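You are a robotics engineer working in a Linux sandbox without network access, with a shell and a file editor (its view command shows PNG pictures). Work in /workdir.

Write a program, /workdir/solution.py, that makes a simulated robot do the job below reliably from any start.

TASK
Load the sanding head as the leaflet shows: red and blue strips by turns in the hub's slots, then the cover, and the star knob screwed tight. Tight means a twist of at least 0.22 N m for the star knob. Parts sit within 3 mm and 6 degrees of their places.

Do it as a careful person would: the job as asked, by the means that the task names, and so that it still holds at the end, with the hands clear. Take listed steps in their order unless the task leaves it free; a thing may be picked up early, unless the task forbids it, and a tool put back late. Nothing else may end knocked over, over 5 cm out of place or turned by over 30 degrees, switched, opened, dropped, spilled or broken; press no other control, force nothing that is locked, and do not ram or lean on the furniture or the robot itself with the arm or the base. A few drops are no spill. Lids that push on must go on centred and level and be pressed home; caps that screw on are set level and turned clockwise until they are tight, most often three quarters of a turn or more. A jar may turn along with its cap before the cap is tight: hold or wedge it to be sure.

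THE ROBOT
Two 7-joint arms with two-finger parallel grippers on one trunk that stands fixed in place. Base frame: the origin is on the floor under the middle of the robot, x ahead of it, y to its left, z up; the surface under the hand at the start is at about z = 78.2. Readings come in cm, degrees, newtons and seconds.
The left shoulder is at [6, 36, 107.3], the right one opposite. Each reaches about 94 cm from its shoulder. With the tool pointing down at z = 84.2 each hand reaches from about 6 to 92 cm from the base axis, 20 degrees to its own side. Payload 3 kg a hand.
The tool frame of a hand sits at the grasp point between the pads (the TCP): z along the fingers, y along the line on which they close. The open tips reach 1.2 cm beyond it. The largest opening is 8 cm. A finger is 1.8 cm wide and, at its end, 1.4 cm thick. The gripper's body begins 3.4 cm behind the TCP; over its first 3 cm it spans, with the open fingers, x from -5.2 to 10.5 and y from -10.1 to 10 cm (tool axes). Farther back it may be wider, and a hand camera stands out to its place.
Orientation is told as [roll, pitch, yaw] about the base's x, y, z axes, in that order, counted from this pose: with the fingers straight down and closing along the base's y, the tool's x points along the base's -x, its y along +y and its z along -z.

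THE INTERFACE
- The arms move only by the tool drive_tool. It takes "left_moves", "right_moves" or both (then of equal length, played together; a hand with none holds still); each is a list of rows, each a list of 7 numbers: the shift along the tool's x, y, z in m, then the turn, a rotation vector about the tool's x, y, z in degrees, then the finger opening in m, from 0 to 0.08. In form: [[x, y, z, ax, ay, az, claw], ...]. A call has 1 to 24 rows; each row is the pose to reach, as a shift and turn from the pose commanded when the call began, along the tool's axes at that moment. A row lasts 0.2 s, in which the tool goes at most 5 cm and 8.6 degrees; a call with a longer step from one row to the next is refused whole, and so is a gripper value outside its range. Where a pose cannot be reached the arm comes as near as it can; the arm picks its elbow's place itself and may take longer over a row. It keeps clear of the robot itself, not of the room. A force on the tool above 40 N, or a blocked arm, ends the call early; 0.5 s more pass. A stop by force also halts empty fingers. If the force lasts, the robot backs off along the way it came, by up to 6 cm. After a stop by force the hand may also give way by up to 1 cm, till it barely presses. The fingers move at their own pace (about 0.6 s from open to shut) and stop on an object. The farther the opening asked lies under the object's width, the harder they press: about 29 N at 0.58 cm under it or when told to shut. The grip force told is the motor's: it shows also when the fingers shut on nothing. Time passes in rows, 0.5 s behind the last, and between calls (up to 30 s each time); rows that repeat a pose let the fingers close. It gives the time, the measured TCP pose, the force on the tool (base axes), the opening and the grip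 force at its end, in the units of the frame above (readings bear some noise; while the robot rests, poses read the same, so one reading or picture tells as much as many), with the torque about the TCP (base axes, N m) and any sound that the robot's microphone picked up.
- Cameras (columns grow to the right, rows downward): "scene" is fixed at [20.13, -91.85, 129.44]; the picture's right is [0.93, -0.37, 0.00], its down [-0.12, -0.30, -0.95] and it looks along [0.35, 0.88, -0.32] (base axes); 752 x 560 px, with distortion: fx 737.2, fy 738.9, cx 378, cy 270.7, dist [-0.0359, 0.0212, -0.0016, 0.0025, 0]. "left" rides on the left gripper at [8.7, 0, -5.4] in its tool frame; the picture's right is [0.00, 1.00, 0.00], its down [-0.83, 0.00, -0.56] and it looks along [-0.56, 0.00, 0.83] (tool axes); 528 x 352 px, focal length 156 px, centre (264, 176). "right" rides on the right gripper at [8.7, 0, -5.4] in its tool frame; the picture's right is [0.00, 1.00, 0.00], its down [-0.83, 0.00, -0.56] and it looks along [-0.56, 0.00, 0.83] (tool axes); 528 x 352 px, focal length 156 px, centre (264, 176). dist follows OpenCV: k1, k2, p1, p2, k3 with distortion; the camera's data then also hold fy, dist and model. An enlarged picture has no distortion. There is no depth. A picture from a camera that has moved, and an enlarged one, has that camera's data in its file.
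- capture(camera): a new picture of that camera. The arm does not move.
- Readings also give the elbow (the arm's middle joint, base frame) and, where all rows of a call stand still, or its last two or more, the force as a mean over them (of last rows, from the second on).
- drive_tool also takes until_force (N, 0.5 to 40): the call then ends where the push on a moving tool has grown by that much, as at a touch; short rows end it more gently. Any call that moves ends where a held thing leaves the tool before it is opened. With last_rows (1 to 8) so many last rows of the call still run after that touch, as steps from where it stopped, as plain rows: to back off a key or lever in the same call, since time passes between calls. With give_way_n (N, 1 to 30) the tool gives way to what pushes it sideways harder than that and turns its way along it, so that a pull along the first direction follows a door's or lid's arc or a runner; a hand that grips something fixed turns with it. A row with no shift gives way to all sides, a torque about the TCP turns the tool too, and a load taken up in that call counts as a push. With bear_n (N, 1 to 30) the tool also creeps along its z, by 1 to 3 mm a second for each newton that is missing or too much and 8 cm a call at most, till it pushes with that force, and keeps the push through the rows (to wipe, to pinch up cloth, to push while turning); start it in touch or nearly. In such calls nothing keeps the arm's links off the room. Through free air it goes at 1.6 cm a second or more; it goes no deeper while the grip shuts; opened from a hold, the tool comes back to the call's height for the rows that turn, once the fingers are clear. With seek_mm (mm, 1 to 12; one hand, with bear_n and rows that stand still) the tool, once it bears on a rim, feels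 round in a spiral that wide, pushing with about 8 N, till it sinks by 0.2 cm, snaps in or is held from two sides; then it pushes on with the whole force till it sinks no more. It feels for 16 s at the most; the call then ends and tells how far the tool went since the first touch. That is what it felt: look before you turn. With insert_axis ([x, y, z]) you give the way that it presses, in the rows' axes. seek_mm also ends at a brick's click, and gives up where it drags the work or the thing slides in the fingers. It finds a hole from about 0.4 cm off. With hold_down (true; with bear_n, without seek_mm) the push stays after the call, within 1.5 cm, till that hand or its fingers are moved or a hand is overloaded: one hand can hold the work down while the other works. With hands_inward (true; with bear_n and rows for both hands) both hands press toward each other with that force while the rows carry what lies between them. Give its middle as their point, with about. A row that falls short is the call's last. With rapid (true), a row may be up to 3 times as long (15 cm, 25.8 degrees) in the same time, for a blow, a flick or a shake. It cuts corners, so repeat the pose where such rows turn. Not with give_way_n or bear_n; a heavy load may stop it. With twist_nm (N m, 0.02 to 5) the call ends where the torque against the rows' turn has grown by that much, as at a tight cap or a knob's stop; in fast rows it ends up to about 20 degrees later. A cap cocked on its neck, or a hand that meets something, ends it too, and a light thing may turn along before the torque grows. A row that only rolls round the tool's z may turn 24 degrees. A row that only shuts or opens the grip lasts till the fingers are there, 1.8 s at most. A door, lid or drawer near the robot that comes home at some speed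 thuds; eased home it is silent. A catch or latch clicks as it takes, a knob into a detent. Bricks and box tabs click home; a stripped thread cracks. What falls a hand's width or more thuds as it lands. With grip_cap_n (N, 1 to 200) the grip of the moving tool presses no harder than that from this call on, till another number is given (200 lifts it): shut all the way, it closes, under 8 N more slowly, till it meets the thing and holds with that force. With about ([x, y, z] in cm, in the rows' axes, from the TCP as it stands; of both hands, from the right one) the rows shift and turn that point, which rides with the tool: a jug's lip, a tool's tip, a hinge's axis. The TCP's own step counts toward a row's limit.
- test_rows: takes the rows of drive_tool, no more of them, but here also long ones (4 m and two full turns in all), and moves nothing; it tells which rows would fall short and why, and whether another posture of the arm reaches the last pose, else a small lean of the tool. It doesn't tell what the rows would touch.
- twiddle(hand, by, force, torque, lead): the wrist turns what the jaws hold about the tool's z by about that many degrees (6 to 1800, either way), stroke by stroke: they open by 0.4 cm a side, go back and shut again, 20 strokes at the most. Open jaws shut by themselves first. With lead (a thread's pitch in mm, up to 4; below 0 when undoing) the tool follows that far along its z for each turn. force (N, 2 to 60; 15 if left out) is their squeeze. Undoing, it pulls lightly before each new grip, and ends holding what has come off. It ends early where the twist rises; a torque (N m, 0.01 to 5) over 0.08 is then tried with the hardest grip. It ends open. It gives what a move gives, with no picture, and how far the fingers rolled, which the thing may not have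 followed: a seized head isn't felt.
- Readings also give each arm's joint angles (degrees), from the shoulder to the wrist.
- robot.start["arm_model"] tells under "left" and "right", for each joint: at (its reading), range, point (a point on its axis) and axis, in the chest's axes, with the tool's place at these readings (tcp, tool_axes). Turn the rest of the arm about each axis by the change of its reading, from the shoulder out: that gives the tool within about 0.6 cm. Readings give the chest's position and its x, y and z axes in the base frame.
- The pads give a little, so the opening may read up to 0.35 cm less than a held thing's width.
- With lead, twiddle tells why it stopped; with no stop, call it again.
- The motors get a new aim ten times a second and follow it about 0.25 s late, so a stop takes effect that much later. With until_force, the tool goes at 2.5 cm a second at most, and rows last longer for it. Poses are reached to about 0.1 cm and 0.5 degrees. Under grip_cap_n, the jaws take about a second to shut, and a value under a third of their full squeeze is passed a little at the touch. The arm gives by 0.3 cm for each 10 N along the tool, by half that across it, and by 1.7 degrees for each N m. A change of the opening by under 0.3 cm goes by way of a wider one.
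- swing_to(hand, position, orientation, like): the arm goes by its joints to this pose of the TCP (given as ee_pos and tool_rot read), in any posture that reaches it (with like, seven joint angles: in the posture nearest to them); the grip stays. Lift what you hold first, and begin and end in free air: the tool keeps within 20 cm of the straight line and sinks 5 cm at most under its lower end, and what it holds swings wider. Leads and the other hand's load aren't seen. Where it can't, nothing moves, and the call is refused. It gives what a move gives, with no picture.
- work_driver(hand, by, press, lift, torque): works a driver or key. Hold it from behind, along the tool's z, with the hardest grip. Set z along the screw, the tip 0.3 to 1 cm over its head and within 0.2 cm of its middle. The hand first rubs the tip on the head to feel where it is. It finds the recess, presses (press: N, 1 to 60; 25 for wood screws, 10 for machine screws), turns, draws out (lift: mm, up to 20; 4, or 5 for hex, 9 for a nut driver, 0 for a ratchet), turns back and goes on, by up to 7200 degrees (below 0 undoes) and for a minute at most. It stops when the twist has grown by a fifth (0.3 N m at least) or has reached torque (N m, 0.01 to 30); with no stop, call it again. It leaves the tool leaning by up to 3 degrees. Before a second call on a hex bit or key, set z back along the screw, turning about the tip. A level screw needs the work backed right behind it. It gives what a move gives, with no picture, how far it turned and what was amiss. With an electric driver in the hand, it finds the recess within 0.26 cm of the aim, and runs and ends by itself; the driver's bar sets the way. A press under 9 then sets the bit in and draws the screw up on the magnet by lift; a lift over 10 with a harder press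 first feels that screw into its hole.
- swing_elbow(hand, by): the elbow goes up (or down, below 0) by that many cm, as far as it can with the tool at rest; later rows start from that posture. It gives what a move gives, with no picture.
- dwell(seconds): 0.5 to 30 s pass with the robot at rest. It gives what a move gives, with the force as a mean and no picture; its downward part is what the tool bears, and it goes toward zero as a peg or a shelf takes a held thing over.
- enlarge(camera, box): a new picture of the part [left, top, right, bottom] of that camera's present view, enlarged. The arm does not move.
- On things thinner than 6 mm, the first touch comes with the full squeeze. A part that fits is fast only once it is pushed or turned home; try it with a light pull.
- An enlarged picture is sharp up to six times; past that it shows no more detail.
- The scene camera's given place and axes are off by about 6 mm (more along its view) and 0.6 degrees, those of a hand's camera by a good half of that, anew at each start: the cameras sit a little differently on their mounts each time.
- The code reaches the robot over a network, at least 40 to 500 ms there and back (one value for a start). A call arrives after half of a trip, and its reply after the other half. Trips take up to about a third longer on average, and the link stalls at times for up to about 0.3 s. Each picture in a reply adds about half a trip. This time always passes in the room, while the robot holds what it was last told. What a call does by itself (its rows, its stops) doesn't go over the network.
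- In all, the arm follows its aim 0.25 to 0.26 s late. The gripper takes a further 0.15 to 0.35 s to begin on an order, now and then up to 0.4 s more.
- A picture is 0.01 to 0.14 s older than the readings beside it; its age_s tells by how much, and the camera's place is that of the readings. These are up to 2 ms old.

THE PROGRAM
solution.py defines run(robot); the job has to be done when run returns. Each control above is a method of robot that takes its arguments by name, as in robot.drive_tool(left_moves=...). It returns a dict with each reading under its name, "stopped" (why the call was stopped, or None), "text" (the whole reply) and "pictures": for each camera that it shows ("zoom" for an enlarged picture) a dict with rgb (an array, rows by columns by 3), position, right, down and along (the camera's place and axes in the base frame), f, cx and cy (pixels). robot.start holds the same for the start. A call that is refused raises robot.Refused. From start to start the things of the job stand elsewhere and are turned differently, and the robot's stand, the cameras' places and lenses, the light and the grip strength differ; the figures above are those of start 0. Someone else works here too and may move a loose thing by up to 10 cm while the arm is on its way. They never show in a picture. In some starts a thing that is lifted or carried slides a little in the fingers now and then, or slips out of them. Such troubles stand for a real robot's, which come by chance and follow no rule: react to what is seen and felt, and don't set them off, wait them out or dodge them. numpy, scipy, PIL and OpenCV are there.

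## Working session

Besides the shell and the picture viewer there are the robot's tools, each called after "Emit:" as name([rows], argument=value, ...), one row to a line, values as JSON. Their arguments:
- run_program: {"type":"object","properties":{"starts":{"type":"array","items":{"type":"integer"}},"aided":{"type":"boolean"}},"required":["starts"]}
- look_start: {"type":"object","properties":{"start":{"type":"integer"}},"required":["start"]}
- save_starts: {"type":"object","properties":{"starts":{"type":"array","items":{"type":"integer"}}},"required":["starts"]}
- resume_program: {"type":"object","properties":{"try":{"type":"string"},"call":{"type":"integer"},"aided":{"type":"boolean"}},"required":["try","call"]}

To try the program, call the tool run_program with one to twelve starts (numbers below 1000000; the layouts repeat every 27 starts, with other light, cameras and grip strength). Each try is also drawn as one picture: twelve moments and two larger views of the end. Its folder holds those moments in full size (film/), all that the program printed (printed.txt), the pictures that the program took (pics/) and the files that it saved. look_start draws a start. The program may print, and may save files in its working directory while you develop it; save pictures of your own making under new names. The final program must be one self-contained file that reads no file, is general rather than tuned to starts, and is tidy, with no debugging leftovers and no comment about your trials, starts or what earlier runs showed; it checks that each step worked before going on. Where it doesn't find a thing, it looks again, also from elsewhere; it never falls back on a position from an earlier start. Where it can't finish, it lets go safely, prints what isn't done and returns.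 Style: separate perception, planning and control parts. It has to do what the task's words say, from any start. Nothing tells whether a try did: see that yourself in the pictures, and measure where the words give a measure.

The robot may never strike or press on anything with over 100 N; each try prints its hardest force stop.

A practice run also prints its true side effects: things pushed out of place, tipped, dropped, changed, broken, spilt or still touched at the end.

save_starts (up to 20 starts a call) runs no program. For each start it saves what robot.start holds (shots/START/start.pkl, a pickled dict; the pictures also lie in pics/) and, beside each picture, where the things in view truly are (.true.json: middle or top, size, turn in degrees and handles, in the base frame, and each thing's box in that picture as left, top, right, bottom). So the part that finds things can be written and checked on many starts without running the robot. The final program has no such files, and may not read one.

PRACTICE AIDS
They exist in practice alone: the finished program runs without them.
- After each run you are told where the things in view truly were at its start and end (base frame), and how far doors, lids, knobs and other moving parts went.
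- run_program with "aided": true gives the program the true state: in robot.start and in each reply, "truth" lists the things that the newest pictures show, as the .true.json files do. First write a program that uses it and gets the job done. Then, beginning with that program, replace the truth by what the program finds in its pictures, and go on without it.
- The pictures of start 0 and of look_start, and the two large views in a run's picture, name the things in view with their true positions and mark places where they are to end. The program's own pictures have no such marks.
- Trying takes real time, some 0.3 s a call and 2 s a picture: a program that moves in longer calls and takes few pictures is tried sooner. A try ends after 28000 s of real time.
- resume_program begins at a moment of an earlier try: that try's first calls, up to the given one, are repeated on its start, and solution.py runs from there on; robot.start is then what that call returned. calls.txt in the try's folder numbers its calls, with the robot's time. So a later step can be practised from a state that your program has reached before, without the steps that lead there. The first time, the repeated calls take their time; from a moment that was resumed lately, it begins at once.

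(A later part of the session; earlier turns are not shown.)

```bash
cd /workdir && wc -l src/*.py && cat src/e_job.py
```

```text
   307 src/a_models.py
   524 src/b_perception.py
   600 src/c_planning.py
   223 src/d_control.py
   436 src/e_job.py
  2090 total


# =============================================================================
# The job
# =============================================================================

STAGES = ((RED, BLUE), (METAL,), (BLACK,))
WORK_RADIUS = 40.0           # the parts are laid out within about this distance of the hub
STRAY_RADIUS = 20.0          # a lost part is sought first within this distance of where it was
SEATED = 0.2                 # a part this close above its seat counts as home
TIGHT_NM, AIMED_NM = 0.4, 0.6        # taken as tight, and aimed at: over the 0.22 asked, as the wrist reads roughly


class DeadEnd(Exception):
    """The job cannot be finished."""


class Job:
    def __init__(self, robot):
        self.robot = robot
        self.arms = {side: Arm(robot, side) for side in SIDES}
        self.bench = Bench()
        self.busy_side = SIDES[0]
        self.lost_at = {}            # look: where a part of it went missing
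        self.false_leads = []        # (look, place) at which a close look found nothing
        self.hub_lost = False
        self.twist = 0.0

    # ---- Arms ----------------------------------------------------------------

    def park(self, arm):
        if arm.tangled:
            arm.untangle(parking_pose(arm.side))
        if gap(arm.pose, parking_pose(arm.side))[0] > 2:
            arm.travel(parking_pose(arm.side, arm.pose), self.bench.obstacles())
            if arm.elbow[2] < SHOULDERS[arm.side][2] + 29:
                arm.raise_elbow()

    def engage(self, side):
        """The arm on this side, with the other one out of its way."""
        self.busy_side = side
        for arm in self.arms.values():
            if arm.side != side or arm.tangled:
                self.park(arm)
        return self.arms[side]

    def sides(self, first=None):
        return sorted(SIDES, key=lambda side: side != (first or self.busy_side))

    # ---- Finding things --------------------------------------------------------

    def close_views(self, side, point, radius):
        arm, obstacles = self.engage(side), self.bench.obstacles()
        poses = viewpoints(side, point, obstacles)
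        for pose in poses[::-1] if roll_of(side, arm.pose) > 0 else poses:
            arm.travel(pose, obstacles, FULL_OPENING)
            yield arm.look(round_about(point, radius))

    def wide_views(self, middle, sides):
        views, obstacles = [], self.bench.obstacles()
        for side in sides:
            arm = self.engage(side)
            for pose in survey_poses(side, middle):
                arm.travel(pose, obstacles, FULL_OPENING)
                views.append(arm.look())
        return views

    def calibrate_on_hub(self, side):
        """Measure the hub and the error of this hand's camera together; tells whether the hub is there."""
        middle, sightings = self.bench.hub.position, []
        for view in self.close_views(side, middle, 5.5):
            hub, fit = best_fit(hub_guesses([view], middle[:2] - 3, middle[:2] + 3, 10, 1), [view], [], LEVEL)
            if fit.outline < 0.6:
                return False
            sightings.append((view, hub))
        self.arms[side].mount_error, self.bench.hub = calibrate(sightings)
        return True

    def find_hub(self):
        views = [View(self.robot.start["pictures"][side]) for side in SIDES]
        for ahead in (None, 60, 72, 50):
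            if ahead:
                views = self.wide_views((ahead, 0), self.sides())
            for guess in hub_guesses(views, (40, -40), (90, 40), 5, 2):
                self.bench.hub = guess
                if all(self.calibrate_on_hub(side) for side in self.sides()):
                    self.bench.middle = self.bench.hub.position
                    return
        raise DeadEnd("the hub was not found")

    def find_hub_again(self):
        bench = self.bench
        last = bench.hub
        views = self.wide_views(last.position, self.sides()[:1])
        guesses = hub_guesses(views, last.position[:2] - 12, last.position[:2] + 12, 5, 2)
        for guess in guesses + [last]:
            bench.hub = last.at(frame(guess.position, last.pose[:3, :3]))
            if self.track_hub(list(self.close_views(self.busy_side, guess.position, 6.5))):
                return
        raise Setback("the hub was not found again")

    def survey(self):
        """Find the strips, the boards, the cover and the knob, and the heights of all else."""
        bench = self.bench
        views = self.wide_views(bench.middle, self.sides())
        bench.loose = standing_strips(views, bench.hub)
        bench.boards = boards_under(bench.loose, bench.hub)
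        bench.clutter = relief_from(views).without(bench.things())
        for look in (METAL, BLACK, RED, BLUE):
            self.seek(look, views, bench.middle, WORK_RADIUS)
        bench.boards = boards_under([thing for thing in bench.loose if in_pocket(thing)], bench.hub)
        bench.clutter = bench.clutter.tidied(bench.things())

    def examine(self, look, place, side):
        """Look closely for a part near a place."""
        thing = recognise(look, list(self.close_views(side, place, 6.0)), self.bench.things(), place)
        if thing:
            self.bench.add(thing)
        else:
            self.false_leads.append((look, place))

    def seek(self, look, views, near, radius):
        """Look closely wherever the wide views hint at a missing part, first within a radius of a point."""
        bench = self.bench
        if not bench.missing(look):
            return
        middle = bench.middle[:2]
        heights = BENCH_Z + np.array([0.6, 1.4, 2.4, 3.5, 5.0, 7.0, 9.3, 11.0])
        leads = likely_places(look, views, bench.things(), bench.clutter, middle - (36, 50), middle + (22, 50), heights)

        def promise(lead):
            score, place = lead
            tried = sum(kind == look and norm((place - other)[:2]) < 4 for kind, other in self.false_leads)
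            return score / (1 + (norm((place - near)[:2]) / radius) ** 4) / (1 + 4 * tried)

        for _, place in sorted((lead for lead in leads if reachable(lead[1])), key=promise, reverse=True)[:3]:
            if bench.missing(look):
                self.examine(look, place, nearer_side(place))

    def search(self, look, near, radius, shifts=(0,)):
        """Find a missing part by new wide views, taken from so far ahead of the hub."""
        for shift, side in itertools.product(shifts, self.sides(nearer_side(near - self.bench.middle * Y))):
            if self.bench.missing(look):
                self.seek(look, self.wide_views(self.bench.middle + shift * X, [side]), near, radius)

    # ---- Keeping track -----------------------------------------------------------

    def track_hub(self, views, extra=()):
        """Bring the hub's pose up to date from views of its face, or of the cover on it; tells whether it is there."""
        bench = self.bench
        mark = bench.fitted_part(COVER) if COVER in bench.fitted else bench.hub
        seen, fit = track(mark, views, bench.things(but=mark) + list(extra), (1, 1, 0.03, 0.1, 0.1, 5), SHOVED)
        self.hub_lost = fit.outline < 0.6
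        if not self.hub_lost:
            yaw = heading((seen if mark is bench.hub else bench.hub).pose[:3, 0])
            bench.hub = bench.hub.at(frame((*seen.position[:2], HUB_TOP_Z)) @ turn(Z, yaw))
        return not self.hub_lost

    def track_load(self, arm, view):
        """Bring the held part's pose in the fingers up to date."""
        seen, fit = track(arm.held, [view], self.bench.things(), (0.3, 0.05, 0.3, 0.3, 1.0, 0.3), SLID, arm.pose)
        if convincing(fit):
            arm.load = seen.at(inv(arm.pose) @ seen.pose)

    def check_seat(self, number, views):
        """Note whether a seat holds its part, and how far above home it stands."""
        bench, seat = self.bench, SEATS[number]
        bench.fitted.pop(number, None)
        homes = bench.seat_place(number).poses[:4 if number == KNOB else 1]
        guesses = [part(seat.look, raised(home, height)) for home in homes for height in np.arange(0, seat.depth, 0.6)]
        seen, fit = best_fit(guesses, views, bench.things(), (0.03, 0.03, 0.5, 0.3, 0.3, 10 if number == KNOB else 2))
        if convincing(fit):
            bench.fitted[number] = inv(bench.hub.pose) @ seen.pose

    def inspect_head(self, seats):
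        """Check these seats from three sides."""
        views = list(self.close_views(self.busy_side, self.bench.hub.position, 8.5))
        if not self.track_hub(views):
            raise Setback("the hub is not where it was")
        for number in seats:
            self.check_seat(number, views)

    def inspect_seat(self, arm, number):
        """Check a seat from where the hand is, and from three sides unless that shows all to be well."""
        bench = self.bench
        home = part(SEATS[number].look, bench.hub.pose @ SEATS[number].pose)
        self.check_seat(number, [arm.look(np.concatenate([home.corners, home.corners + 2.5 * Z]))])
        if number not in bench.fitted or bench.proud(number) > SEATED:
            bench.fitted.setdefault(number, SEATS[number].pose)
            self.inspect_head([number])

    # ---- Taking a part up and putting it down --------------------------------------

    def sight(self, arm, thing):
        """The loose part as the hand sees it from above."""
        axes = frame(thing.position) @ turn(Z, heading(arm.pose[:3, 1]))
        view = arm.look(np.concatenate([thing.corners + shift for shift in round_about(0, 0.7)]))
        seen, fit = track(thing, [view], self.bench.things(), (1, 1, 0.03, 0.3, 2, 15), SHOVED, axes)
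        if not convincing(fit):
            raise Setback(f"the {NAMES[thing.look]} is not where it was")
        return seen.at(frame(seen.position, thing.pose[:3, :3])) if thing.look == METAL else seen

    def close_on(self, arm, tool, grasp, name):
        """From above, bring the fingers round a part and shut them."""
        stages = (2.8, 0.5), (0.4, 0.45), (-0.55 if grasp.grazing else 0.0, 0.15)
        arm.feel([(backed_off(tool, distance), pace) for distance, pace in stages], 4.0)
        arrived = arm.pose[2, 3] < tool[2, 3] + 0.3
        if arrived:
            arm.open_to(0.0)
        if not arrived or abs(arm.width - grasp.width) > 0.35:
            arm.let_go(grasp.opening)
            raise Setback(f"the fingers did not close on the {name}")

    def pick(self, arm, move):
        thing = self.sight(arm, move.thing.at(move.start))
        self.bench.note_pocket(thing)
        self.close_on(arm, thing.pose @ move.grasp.tool, move.grasp, NAMES[thing.look])
        in_hand = inv(move.grasp.tool)
        in_hand[[0, 2], 3] = (inv(arm.pose) @ thing.pose)[[0, 2], 3]      # the pads centre and square it
        arm.load = thing.at(in_hand)
        arm.rise(2.4)

    def aim(self, arm, place, goal):
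        """Look at the held part and at the hub; gives the part's goal, which moves with the hub if it is a seat."""
        hub = self.bench.hub
        if place.seat is None:
            self.track_load(arm, arm.look(arm.held.corners))
            return goal
        view = arm.look(np.concatenate([arm.held.corners, round_about(hub.position, 3.7)]))
        self.track_load(arm, view)
        if view.overlooks(hub.position) and not self.track_hub([view], [arm.held]):
            raise Setback("the hub is not where it was")
        return self.bench.hub.pose @ inv(hub.pose) @ goal

    def put(self, arm, place, goal):
        """Bring the held part into a place, as deep as the fingers allow."""
        obstacles = self.bench.obstacles()
        for _ in range(3):
            above = raised(goal @ inv(arm.load.pose), place.depth + 1.0)
            arm.travel(raised(above, obstacles.lift_to_travel(arm.side, above, arm.width)), obstacles)
            goal = self.aim(arm, place, goal)
            home = goal @ inv(arm.load.pose)
            short = np.clip(obstacles.tight.overlap(finger_points(home, arm.width + 1.0)), 0, place.leeway)
            went_in = arm.insert(home, place.depth, short)
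            if arm.holds_fast() if place.seat == KNOB else went_in:
                return
            arm.rise(home[2, 3] + place.depth + 1.0 - arm.pose[2, 3])
        raise Setback(f"the {NAMES[arm.load.look]} did not go into its place")

    def set_down(self, arm):
        """Lower whatever the hand holds until it rests, and let go."""
        if arm.load:
            arm.feel([(raised(arm.pose, BENCH_Z - arm.pose[2, 3]), 0.3)], 3.0)
        if arm.width > arm.opening + 0.3:
            arm.let_go(min(arm.width + 1.0, FULL_OPENING))

    def put_back(self, arm, move):
        """Return a held part to where it was taken from."""
        try:
            self.put(arm, Place(move.start[None], POCKET_DEPTH * in_pocket(move.thing), 0.5), move.start)
        except Setback as setback:
            print(f"Setback: {setback}.")
        self.set_down(arm)

    def transfer(self, move):
        """Take a part to its seat or to a stopover."""
        bench, look, seat = self.bench, move.thing.look, move.place.seat
        arm = self.engage(move.side)
        try:
            arm.travel(backed_off(move.start @ move.grasp.tool, HOVER), bench.obstacles(), move.grasp.opening)
            bench.loose.remove(move.thing)
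            self.pick(arm, move)
            self.put(arm, move.place, move.goal)
        except Setback:
            if arm.load or arm.opening:
                bench.failures.append((move.goal if arm.load else move.start) @ move.grasp.tool)
            if arm.load:
                self.put_back(arm, move)
            raise
        finally:
            self.lost_at[look] = arm.pose[:3, 3]
        if seat is None:
            bench.loose.append(move.thing.at(move.goal))
            arm.let_go(move.grasp.opening)
        else:
            bench.fitted[seat] = inv(bench.hub.pose) @ arm.held.pose
            arm.let_go(move.grasp.opening)
            self.inspect_seat(arm, seat)

    def drag(self, plan):
        """Draw a fallen part into the open, and see how it then lies."""
        bench, look = self.bench, plan.thing.look
        arm, place = self.engage(plan.side), plan.thing.position + plan.shift
        bench.failures.append(plan.tool)         # should the part stay, the next try takes another way
        arm.travel(raised(plan.tool, 2.0), bench.obstacles(), 0.0)
        bench.loose.remove(plan.thing)
        self.lost_at[look] = place
        if arm.feel([(raised(plan.tool, -1.0), 0.15)], 2.0) and arm.pose[2, 3] < plan.tool[2, 3] + 0.5:
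            arm.drag(plan.shift)
        arm.withdraw()
        self.examine(look, place, arm.side)

    def carry(self, plan):
        """Lift the head just off the bench and set it down elsewhere."""
        bench, arm = self.bench, self.engage(plan.side)
        bench.failures.append(plan.tool)
        arm.travel(raised(plan.tool, HOVER), bench.obstacles(), plan.grasp.opening)
        self.close_on(arm, plan.tool, plan.grasp, "head")
        try:
            arm.carry(plan.shift)
        finally:
            bench.hub = bench.hub.at(frame((arm.pose - plan.tool)[:3, 3] * (1, 1, 0)) @ bench.hub.pose)
            arm.let_go(plan.grasp.opening)
            self.inspect_head(list(bench.fitted))

    # ---- Bringing fitted parts home ------------------------------------------------

    def press_home(self, number):
        """Push down a part that sticks above its seat."""
        bench = self.bench
        way = pressing_pose(bench, number)
        if way is None:
            raise DeadEnd(f"no hand can press the {NAMES[SEATS[number].look]} home")
        arm, tool = self.engage(way[0]), way[1]
        bench.failures.append(tool)
        arm.travel(raised(tool, bench.proud(number) + 1.0), bench.obstacles(), 0.0)
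        arm.feel([(raised(tool, -0.3), 0.25)], 12.0)
        arm.withdraw()
        self.inspect_head([number])

    def screw_tight(self):
        """Run the threaded knob down on the cover and tighten it."""
        bench = self.bench
        way = screwing_pose(bench)
        if way is None:
            raise DeadEnd("no hand can turn the star knob")
        arm, tool = self.engage(way[0]), way[1]
        bench.failures.append(tool)
        arm.travel(eased(arm.side, raised(tool, 2.5)), bench.obstacles(), SCREWING.opening)
        try:
            if arm.feel([(eased(arm.side, raised(tool, 1.2)), 0.3), (tool, 0.2)], 4.0):
                raise Setback("the fingers met something beside the star knob")
            if arm.spin_down(tool, max(0.0, bench.proud(KNOB))):
                self.twist = max(self.twist, arm.tighten(AIMED_NM))
        finally:
            arm.let_go(SCREWING.opening)
        self.inspect_head([KNOB])

    # ---- All in order ----------------------------------------------------------------

    def is_home(self, number):
        fitted = number in self.bench.fitted and self.bench.proud(number) <= SEATED
        return fitted and (number != KNOB or self.twist >= TIGHT_NM)

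    def advance(self, looks):
        """Take the next step with the parts of these looks; tells whether there was one."""
        bench = self.bench
        for number in sorted(bench.fitted):
            if SEATS[number].look in looks and not self.is_home(number):
                self.screw_tight() if number == KNOB else self.press_home(number)
                return True
        for look in looks:
            if look in self.lost_at:
                self.search(look, self.lost_at.pop(look), STRAY_RADIUS)
        action = next_action(bench, looks) or next_action(bench.supposing(berth=0.0), looks)
        if action:
            {Move: self.transfer, Drag: self.drag, Carry: self.carry}[type(action)](action)
        return action is not None

    def take_stock(self, looks):
        """Forget where the loose parts of these looks lie, and look for them in the head and all over the bench."""
        bench = self.bench
        self.inspect_head([number for look in looks for number in bench.open_seats(look)])
        for look in looks:
            bench.loose = [thing for thing in bench.loose if thing.look != look]
            self.search(look, bench.middle, WORK_RADIUS, shifts=(4, -14, -5))

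    def return_head(self):
        """Put the head back where it stood, if it was carried aside and has a handle."""
        bench = self.bench
        plan = norm(bench.hub.position - bench.middle) > 2.5 and carry_head(bench, bench.middle)
        if plan:
            self.carry(plan)

    def complete(self, looks):
        """Bring all parts of these looks home, and look the head over."""
        seats = [number for number, seat in enumerate(SEATS) if seat.look in looks]
        stock_takings = returns = 0
        for _ in range(4 * len(seats) + 15):
            try:
                if self.hub_lost:
                    self.find_hub_again()
                if all(map(self.is_home, seats)):
                    returns += 1
                    if returns <= 3:
                        self.return_head()
                    self.inspect_head(seats)
                    if all(map(self.is_home, seats)):
                        return
                elif not self.advance(looks):
                    if stock_takings == 2:
                        break
                    stock_takings += 1
                    self.take_stock(looks)
            except Setback as setback:
                print(f"Setback: {setback}.")
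        raise DeadEnd("no way was found to go on")

    def work(self):
        self.find_hub()
        self.survey()
        for looks in STAGES:
            self.complete(looks)

    def finish(self):
        """Take the hands away, and tell how the job stands."""
        for side in self.sides():
            try:
                self.set_down(self.arms[side])
                self.park(self.arms[side])
            except Setback as setback:
                print(f"Setback: {setback}.")
        undone = [NAMES[seat.look] + (f" in slot {number + 1}" if number < SLOTS else "")
                  for number, seat in enumerate(SEATS) if not self.is_home(number)]
        print("Not done: " + ", ".join(undone) + "." if undone else
              f"Done: all parts are home, and the star knob is tightened to {self.twist:.2f} N m.")


def run(robot):
    job = Job(robot)
    try:
        job.work()
    except (DeadEnd, Setback) as reason:
        print(f"Giving up: {reason}.")
    finally:
        job.finish()
```

```bash
cd /workdir && cat src/a_models.py && cat build.sh hook.py drop.py
```

```text
"""Load the sanding head: five red strips, five blue strips, the cover, the star knob.

The file has five parts: models, perception, planning, control and the job.
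Lengths are in cm, angles in degrees, poses are 4 x 4 matrices in the base frame.
"""
import copy
import itertools
import math
from collections import namedtuple
from functools import cached_property

import cv2
import numpy as np
from numpy.linalg import inv, norm
from scipy import ndimage
from scipy.optimize import least_squares, linear_sum_assignment
from scipy.spatial import ConvexHull
from scipy.spatial.transform import Rotation

# =============================================================================
# Models: geometry helpers and the shapes of the parts and of the gripper
# =============================================================================

X, Y, Z = np.eye(3)

BENCH_Z = 78.2
HUB_TOP_Z = BENCH_Z + 8.6
POCKET_Z = BENCH_Z + 3.35    # middle of a strip that stands in its pocket
POCKET_DEPTH = 1.4
POCKET_PITCH = 4.6
SLOTS = 10
SLOT_DEPTH = 5.0
SEAT_RADIUS = 5.32           # from the hub's axis to the middle of a seated strip
STUD_HEIGHT = 2.7
STRIP_HEIGHT = 4.9
COVER_HEIGHT = 1.6
KNOB_HEIGHT = 2.6

NOTHING, RED, BLUE, BLACK, METAL, PLAIN = range(6)   # how a surface looks


def unit(v):
    return v / (norm(v, axis=-1, keepdims=True) + 1e-12)


def dot(a, b):
    return (a * b).sum(-1)


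def frame(position=(0, 0, 0), rotation=np.eye(3)):
    pose = np.eye(4)
    pose[:3, :3], pose[:3, 3] = rotation, position
    return pose


def turn(axis, degrees=1.0):
    return frame(rotation=Rotation.from_rotvec(np.multiply(axis, degrees), degrees=True).as_matrix())


def nudge(change):
    """The pose given by a shift and a rotation vector."""
    return frame(change[:3]) @ turn(change[3:])


def rotation_vector(pose):
    return Rotation.from_matrix(pose[:3, :3]).as_rotvec(degrees=True)


def raised(pose, height):
    return frame(height * Z) @ pose


def gap(a, b):
    """The distance and the angle between two poses."""
    return norm(a[:3, 3] - b[:3, 3]), norm(rotation_vector(inv(a) @ b))


def apply(pose, points):
    return np.asarray(points) @ pose[:3, :3].T + pose[:3, 3]


def heading(vector):
    return math.degrees(math.atan2(vector[1], vector[0]))


def wrapped(degrees, period=360.0):
    return (degrees + period / 2) % period - period / 2


def polar(radius, degrees):
    angle = np.radians(degrees)
    return radius * np.stack([np.cos(angle), np.sin(angle)], -1)


def round_about(point, radius):
    return point + np.column_stack([polar(radius, np.arange(0, 360, 10)), np.zeros(36)])


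def lattice(*axes):
    return np.stack(np.meshgrid(*axes, indexing="ij"), -1).reshape(-1, len(axes)).astype(float)


def both(half):
    return -half, half


def prism(outline, low, high):
    return np.array([[x, y, z] for x, y in outline for z in (low, high)])


def cylinder(radius, low, high, sides=36):
    return prism(polar(radius, np.arange(sides) * 360 / sides), low, high)


Edges = namedtuple("Edges", "points tangents normal_a normal_b")


class Shape:
    """A union of convex pieces, each given as (corners, look).

    The edges of `traced` pieces are sought in pictures; `bulk` pieces only take up room.
    """

    def __init__(self, traced, bulk=(), spacing=0.15):
        pieces = list(traced) + list(bulk)
        self.hulls = [ConvexHull(corners) for corners, _ in pieces]
        self.looks = np.array([look for _, look in pieces])
        faces = [np.unique(hull.equations.round(5), axis=0) for hull in self.hulls]
        self.planes = np.concatenate(faces)
        self.starts = np.cumsum([0] + [len(f) for f in faces[:-1]])
        self.corners = np.concatenate([corners for corners, _ in pieces])
        self.radius = norm(self.corners, axis=1).max()
        samples = [self._edge_samples(k, spacing) for k in range(len(traced))]
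        self.edges = Edges(*np.concatenate(samples).transpose(1, 0, 2)) if samples else None

    def _edge_samples(self, piece, spacing):
        hull, rows = self.hulls[piece], []
        for i, neighbours in enumerate(hull.neighbors):
            for k, j in enumerate(neighbours):
                a, b = hull.points[np.delete(hull.simplices[i], k)]
                normal_a, normal_b = hull.equations[[i, j], :3]
                if i < j and normal_a @ normal_b < 0.9999 and norm(b - a) > 0.05:
                    count = max(1, round(norm(b - a) / spacing))
                    rows += [[a + (b - a) * (n + 0.5) / count, unit(b - a), normal_a, normal_b]
                             for n in range(count)]
        rows = np.array(rows)
        outside = np.maximum.reduceat(rows[:, 0] @ self.planes[:, :3].T + self.planes[:, 3], self.starts, 1)
        alike = (self.looks == self.looks[piece]) & (np.arange(len(self.looks)) != piece)
        return rows[(outside[:, alike] > 0.001).all(1)]

    def cast(self, origin, rays):
        """For unit rays from one origin: the distance to the first hit, and its look."""
        slope = (rays @ self.planes[:, :3].T).astype(np.float32)
        slope[slope == 0] = 1e-9
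        reach = -(self.planes[:, :3] @ origin + self.planes[:, 3]).astype(np.float32) / slope
        enter = np.maximum.reduceat(np.where(slope < 0, reach, 0), self.starts, 1)
        leave = np.minimum.reduceat(np.where(slope > 0, reach, np.inf), self.starts, 1)
        enter[enter >= leave] = np.inf
        distance = enter.min(1)
        return distance, np.where(np.isfinite(distance), self.looks[enter.argmin(1)], NOTHING)

    def depth(self, points):
        """How deep inside the shape each point lies; negative outside."""
        return -np.maximum.reduceat(points @ self.planes[:, :3].T + self.planes[:, 3], self.starts, 1).min(1)

    def skin(self, spacing):
        """Points spread over the surface, the corners among them."""
        points = []
        for hull in self.hulls:
            for a, b, c in hull.points[hull.simplices]:
                steps = np.linspace(0, 1, 2 + int(3 * max(norm(b - a), norm(c - a)) / spacing))
                shares = lattice(steps, steps)
                points.append(a + shares[shares.sum(1) <= 1.001] @ np.array([b - a, c - a]))
        points = np.concatenate(points)
        kept = np.unique(np.round(points / spacing), axis=0, return_index=True)[1]
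        return np.concatenate([self.corners, points[kept]])


class Thing:
    """A shape at a pose, with the look by which it is told from its background."""

    def __init__(self, shape, pose, look=PLAIN):
        self.shape, self.pose, self.look = shape, pose, look

    @property
    def position(self):
        return self.pose[:3, 3]

    @property
    def corners(self):
        return apply(self.pose, self.shape.corners)

    def at(self, pose):
        return Thing(self.shape, pose, self.look)


def first_hit(things, origin, rays):
    """Distance and look of the first surface that each unit ray meets."""
    distance, look = np.full(len(rays), np.inf), np.full(len(rays), NOTHING)
    for thing in things:
        offset = thing.position - origin
        near = np.flatnonzero(offset @ offset - (rays @ offset) ** 2 < thing.shape.radius ** 2)
        if len(near):
            rotation = thing.pose[:3, :3]
            found, looks = thing.shape.cast(-offset @ rotation, rays[near] @ rotation)
            closer = found < distance[near]
            distance[near[closer]], look[near[closer]] = found[closer], looks[closer]
    return distance, look


def strip_shape(colour):
    """Origin in the middle, x from the T-foot to the outer edge, z along the foot."""
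    foot = [lattice((-2.6, -2.2), both(0.45), both(2.2)), lattice((-2.48, -2.32), both(0.33), both(2.45))]
    neck = [lattice((-2.3, -1.6), both(0.15), both(2.2)), lattice((-2.3, -1.6), both(0.06), both(2.45))]
    spine = lattice((-1.6, -0.7), both(0.35), both(2.45))
    flaps = [lattice((-0.7, 2.1), (0.265 * side, 0.325 * side), both(2.42)) for side in (-1, 1)]
    core = lattice((-0.7, 2.59), both(0.265), both(2.435))
    painted = [np.concatenate(foot), np.concatenate(neck), spine] + flaps
    return Shape([(piece, colour) for piece in painted] + [(core, PLAIN)])


def hub_shape():
    """Origin in the middle of the top face, x through a slot."""
    back, shoulder, neck = (2.675, 0.485), (3.145, 0.485), (3.145, 0.215)
    web = [back, shoulder, polar(3.14, 18), polar(2.6, 18)]
    lip = [neck, shoulder, polar(3.14, 18), *polar(3.6, np.linspace(3.42, 18, 4))]
    spins = [turn(Z, 360 / SLOTS * k) @ np.diag([1, side, 1, 1]) for k in range(SLOTS) for side in (-1, 1)]
    face = [apply(spin, prism(outline, -0.004, 0)) for spin in spins for outline in (web, lip)]
    face.append(np.concatenate([apply(spin, prism([back], -0.004, 0)) for spin in spins]))
    bulk = [(cylinder(3.58, -SLOT_DEPTH, -0.01), PLAIN), (cylinder(3.9, -7.0, -SLOT_DEPTH, 18), PLAIN),
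            (cylinder(6.0, -8.6, -7.0, 24), BLACK), (cylinder(0.42, 0, STUD_HEIGHT, 12), PLAIN)]
    return Shape([(piece, METAL) for piece in face], bulk, spacing=0.25)


def cover_shape():
    """Origin in the middle, z toward the boss. Its rims mirror the bench and so look plain."""
    faces = [cylinder(3.7, -0.402, -0.398), cylinder(1.4, 0.798, 0.802), cylinder(3.7, -0.802, -0.798)]
    hole = cylinder(0.45, -0.806, 0.806, 18)
    bulk = [cylinder(3.7, -0.8, -0.4), cylinder(1.4, -0.4, 0.8)]
    return Shape([(face, METAL) for face in faces] + [(hole, PLAIN)], [(piece, PLAIN) for piece in bulk], 0.3)


def knob_shape():
    """Origin in the middle, z toward the star, x through the tip of a lobe."""
    lobe = np.concatenate([polar(0.48, np.linspace(-56, 56, 6)) + (1.61, 0), polar(1.53, np.array([-30, 30]))])
    bar = prism(np.concatenate([lobe, -lobe]), 0.15, 1.29)
    pieces = [apply(turn(Z, angle), bar) for angle in (0, 60, 120)] + [cylinder(0.97, -1.3, 0.2, 18)]
    return Shape([(piece, BLACK) for piece in pieces])


def board_shape(side):
    """Origin and axes of the strip in the middle pocket; the plate extends along side * x."""
    floor = -STRIP_HEIGHT / 2
    rise = (floor, floor + POCKET_DEPTH)
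    walls = [lattice(both(3.3), (0.55 * s, 1.03 * s), rise) for s in (-1, 1)]
    walls += [lattice((2.8 * s, 3.3 * s), both(1.03), rise) for s in (-1, 1)]
    pockets = [wall + k * POCKET_PITCH * Y for k in range(-2, 3) for wall in walls]
    plate = lattice((-6.0 * side, 15.0 * side), both(12.0), (BENCH_Z - POCKET_Z, floor))
    return Shape([], [(piece, PLAIN) for piece in pockets + [plate]])


def finger_shape():
    """In the tool's axes, with the pad's face at y = 0."""
    tip = lattice(both(0.88), (0, 1.42), (-0.6, 1.17))
    link = np.concatenate([lattice(both(0.9), (0.8, 1.42), [-0.6]), lattice(both(1.05), (1.7, 2.5), [-2.35])])
    root = lattice(both(1.05), (1.15, 2.5), (-3.4, -2.35))
    return Shape([], [(piece, PLAIN) for piece in (tip, link, root)])


def hand_shapes():
    """The gripper's body, and the body with its box, camera and wrist."""
    body = np.concatenate([lattice(both(1.9), both(10.1), [-3.4]), lattice(both(2.9), both(10.3), [-10])])
    box = lattice((-5.2, -2.5), both(1.8), (-8.4, -4.7))
    camera = np.array([[x, y, z] for y in both(1.4)
                       for x, z in ((9.4, -5.1), (10.6, -7.2), (8.6, -8.6), (7.2, -6.4), (2.8, -9.4))])
    wrist = [cylinder(4.6, -11.0, -10.0, 12), cylinder(8.8, -13.0, -11.0, 12)]
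    return Shape([], [(body, PLAIN)]), Shape([], [(piece, PLAIN) for piece in [body, box, camera] + wrist])


SHAPES = {RED: strip_shape(RED), BLUE: strip_shape(BLUE), METAL: cover_shape(), BLACK: knob_shape()}
NAMES = {RED: "red strip", BLUE: "blue strip", METAL: "cover", BLACK: "star knob"}
PART_SKINS = {look: shape.skin(1.0) for look, shape in SHAPES.items()}
HUB = hub_shape()
BOARDS = {side: board_shape(side) for side in (-1, 1)}
FINGER = finger_shape()
PALM, HAND = hand_shapes()


def part(look, pose):
    return Thing(SHAPES[look], pose, look)


def finger_poses(opening):
    return [turn(Z, angle) @ frame(opening / 2 * Y) for angle in (0, 180)]


def gripper_things(tool, opening):
    return [Thing(PALM, tool)] + [Thing(FINGER, tool @ pose) for pose in finger_poses(opening)]


def slot_seat(slot):
    """The pose of a seated strip in the hub's frame."""
    return turn(Z, 360 / SLOTS * slot) @ frame((SEAT_RADIUS, 0, STRIP_HEIGHT / 2 - SLOT_DEPTH))


COVER_SEAT = frame(COVER_HEIGHT / 2 * Z)
KNOB_SEAT = frame((COVER_HEIGHT + KNOB_HEIGHT / 2) * Z)
#!/bin/bash
cd /workdir; cat src/[a-e]_*.py > sol.py; cp sol.py solution.py; for f in "$@"; do cat $f >> solution.py; done
python lint.py


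# ---- development hook (not part of the final program) ----
import pickle as _pk, time as _tm, sys as _sy, traceback as _tb, io as _io
np.set_printoptions(precision=2, suppress=True, linewidth=170)
_LOG = open('log.txt', 'w'); _T0 = _tm.time(); _S = dict(n=0, t=0, truth=None); _RF = open('rec.pkl', 'wb')
class _Rec(list):
    def append(s, r): _P(_RF).dump(r); _RF.flush(); list.append(s, 0)
_REC = _Rec()
_SH = {'hub': HUB, 'finger': FINGER, 'palm': PALM, **{f's{k}': v for k, v in SHAPES.items()}, **{f'b{k}': v for k, v in BOARDS.items()}}
class _P(_pk.Pickler):
    def persistent_id(self, o):
        if isinstance(o, Shape): return [k for k, v in _SH.items() if v is o][0]
    def reducer_override(self, o):
        if isinstance(o, View): return dict, ([('_', 'View')] + [(k, v) for k, v in o.__dict__.items() if k not in ('lab', 'tones')],)
        if isinstance(o, Thing): return dict, ([('_', 'Thing')] + list(o.__dict__.items()),)
        if isinstance(o, Relief): return dict, ([('_', 'Relief'), ('heights', o.heights.astype(np.float16))],)
        if isinstance(o, tuple) and hasattr(o, '_fields'): return dict, ([('_', type(o).__name__)] + list(o._asdict().items()),)
        return NotImplemented
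def _L(*a): print(f"[{_S['n']} t{_S['t']:.0f} r{_tm.time()-_T0:.0f}]", *a, file=_LOG, flush=True)
def _D(t): return f"{'hub' if t.shape is HUB else NAMES[t.look][:4]} {t.position} yaw {heading(t.pose[:3,0]):.1f} tilt {np.degrees(np.arccos(np.clip(t.pose[2,2],-1,1))):.1f}"
_print = print
def print(*a, **k):
    if 'file' not in k: _print(f"[{_S['n']}]", '>>>', *a, file=_LOG, flush=True); a = (f"[{_S['n']}]",) + a
    _print(*a, **k)
def _true(t):
    name = 'slotted hub' if t.shape is HUB else {RED: 'red', BLUE: 'blue', METAL: 'cover', BLACK: 'knob'}[t.look]
    T = _S['truth']; T = T.get('things') if isinstance(T, dict) else T
    c = [x for x in T or [] if name in x['name']]
    if not c: return ''
    x = min(c, key=lambda x: norm(x['centre'] - t.position)); return f" | err {t.position - x['centre']} true yaw {x['yaw']} tilt {x['tilt']}"
_bf = best_fit
def best_fit(guesses, views, others, slack=FREE, about=None):
    t, f = _bf(guesses, views, others, slack, about); who = _sy._getframe(1).f_code.co_name
    if who == 'track': who = _sy._getframe(2).f_code.co_name + ('+' if len(guesses) > 1 else '')
    if who not in ('standing_strips',):
        _REC.append(('fit', who, _S['n'], guesses, views, list(others), slack, about, t, _S['truth']))
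        d = min((gap(g.pose, t.pose) for g in guesses))
        _L(f'  #{len(_REC)-1} {who}', _D(t), '(%.2f %.2f %.2f)' % tuple(f), 'moved %.2f %.1f' % d + _true(t))
    return t, f
_lp = likely_places
def likely_places(*a):
    r = _lp(*a); _REC.append(('places', '', _S['n'], a, _S['truth'])); _L(f'  #{len(_REC)-1} places', a[0], [(round(float(a),2),*np.round(b,1).tolist()) for a,b in r[:6]]); return r
_rc = recognise
def recognise(*a):
    _REC.append(('recognise', '', _S['n'], a, _S['truth'])); _L(f'  #{len(_REC)-1} recognise'); return _rc(*a)
_nm = next_action
def next_action(bench, look):
    _REC.append(('plan', '', _S['n'], {k: (v.copy() if isinstance(v, (list, dict)) else v) for k, v in bench.__dict__.items()}, look, {s: a.mount_error for s, a in _S['job'].arms.items()}))
    t = _tm.time(); m = _nm(bench, look); t = _tm.time() - t; ln = lambda t: np.degrees(np.arccos(-t[2, 2].clip(-1, 1)))
    stray = [_D(x) for x in bench.loose if x.look in look and not in_pocket(x) and x is not getattr(m, 'thing', None)]
    if isinstance(m, Move):
        g = m.grasp; t0 = m.start @ g.tool; t1 = m.goal @ g.tool
        _L(f"PLAN #{len(_REC)-1} {m.side} w{g.width:.1f} c{g.cost} {_D(m.thing)} -> {m.place.seat if m.place.seat is not None else _D(m.thing.at(m.goal))} lean {ln(t0):.0f}/{ln(t1):.0f} spare {posture_at(m.side,t0).spare:.1f}/{posture_at(m.side,t1).spare:.1f} roll {roll_of(m.side,t0):.0f}/{roll_of(m.side,t1):.0f} {t:.0f}s", *(['STUCK', stray] if stray else []))
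    elif isinstance(m, Carry): _L(f'PLAN #{len(_REC)-1} CARRY', m.side, m.shift, ln(m.tool), f'{t:.0f}s', stray)
    elif m: _L(f"PLAN #{len(_REC)-1} DRAG {m.side} {_D(m.thing)} by {m.shift} lean {ln(m.tool):.0f} {t:.0f}s")
    else: _L(f'PLAN #{len(_REC)-1} none', look, *(['STUCK', stray] if stray else []))
    return m
class _Robot:
    def __init__(s, r): s._r = r; s.start = r.start; s.Refused = r.Refused
    def __getattr__(s, name):
        def call(**k):
            try: o = getattr(s._r, name)(**k)
            except s.Refused as e: _L('REFUSED', name, e); raise
            _S['n'] += 1; _S['t'] = o.get('time_s', _S['t'])
            if o.get('truth'): _S['truth'] = o['truth']
            if name not in ('enlarge', 'capture'):
                side = k.get('hand') or ('left' if 'left_moves' in k else 'right'); f = _sy._getframe(1); who = []
                L = f.f_back.f_locals; err = ''
                if 'batch' in L: err = np.array(o[side + '_ee_pos']) - L['batch'][-1][:3, 3]
                while f and f.f_code.co_name not in ('work', 'advance', 'complete', 'run'): who += [f.f_code.co_name] * (f.f_code.co_name[0] not in '_<'); f = f.f_back
                _L('   ', '<'.join(who[:3]), side[0], len(k.get(side + '_moves', [])), o[side + '_ee_pos'], 'e', err, 'w', o[side + '_width'], 'F', o[side + '_force'], 'M', o[side + '_moment'], 'q7 %.0f elb %.0f' % (o[side + '_joint angles'][6], o[side + '_elbow'][2]), (o['stopped'] or '')[:50], 'SHORT' if 'out of reach' in o['text'] else '', ' '.join(l for l in o['text'].splitlines() if 'sound' in l.lower() or 'thud' in l or 'click' in l or 'crack' in l or 'felt' in l))
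            return o
        return call
_ji = Job.__init__
def _init(self, robot): _ji(self, robot); _S['job'] = self
Job.__init__ = _init
_run = run
def run(robot):
    try: _run(_Robot(robot))
    except Exception: print(_tb.format_exc()[-500:])
    _L('mounts', [(s, a.mount_error[:3, 3], rotation_vector(a.mount_error)) for s, a in _S['job'].arms.items()])
    print('calls', _S['n'], 'robot s', _S['t'], 'real s', round(_tm.time() - _T0), 'cpu', round(_tm.process_time()), 'MB', __import__('resource').getrusage(0).ru_maxrss // 1024)

# dev only: let parts fall in mid-carry, to exercise the recovery
_rng=np.random.default_rng(); _DR=dict(n=0,at={int(_rng.integers(0,5)),int(_rng.integers(5,11))},looks={int(_rng.choice([METAL,BLACK]))})
_tv=Arm.travel
def _travel(self,goal,obstacles,opening=None):
    if self.load and gap(self.pose,goal)[0]>6:
        _DR['n']+=1
        if _DR['n']-1 in _DR['at'] or self.load.look in _DR['looks']:
            _DR['looks'].discard(self.load.look)
            poses=self._through((g,3.5) for g in route(self.side,self.pose,goal,self.width,self.load,obstacles))
            k=int(_rng.integers(1,len(poses))); self._play(poses[:k]); load=self.load
            print('DROP',NAMES[load.look],self.held.position); self.open_to(min(8,self.width+1.2)); self.rise(1.0); self.open_to(8.0); self.rise(3); self.load=load; self.opening=0.0; self._play([self.pose])
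    return _tv(self,goal,obstacles,opening)
Arm.travel=_travel
```

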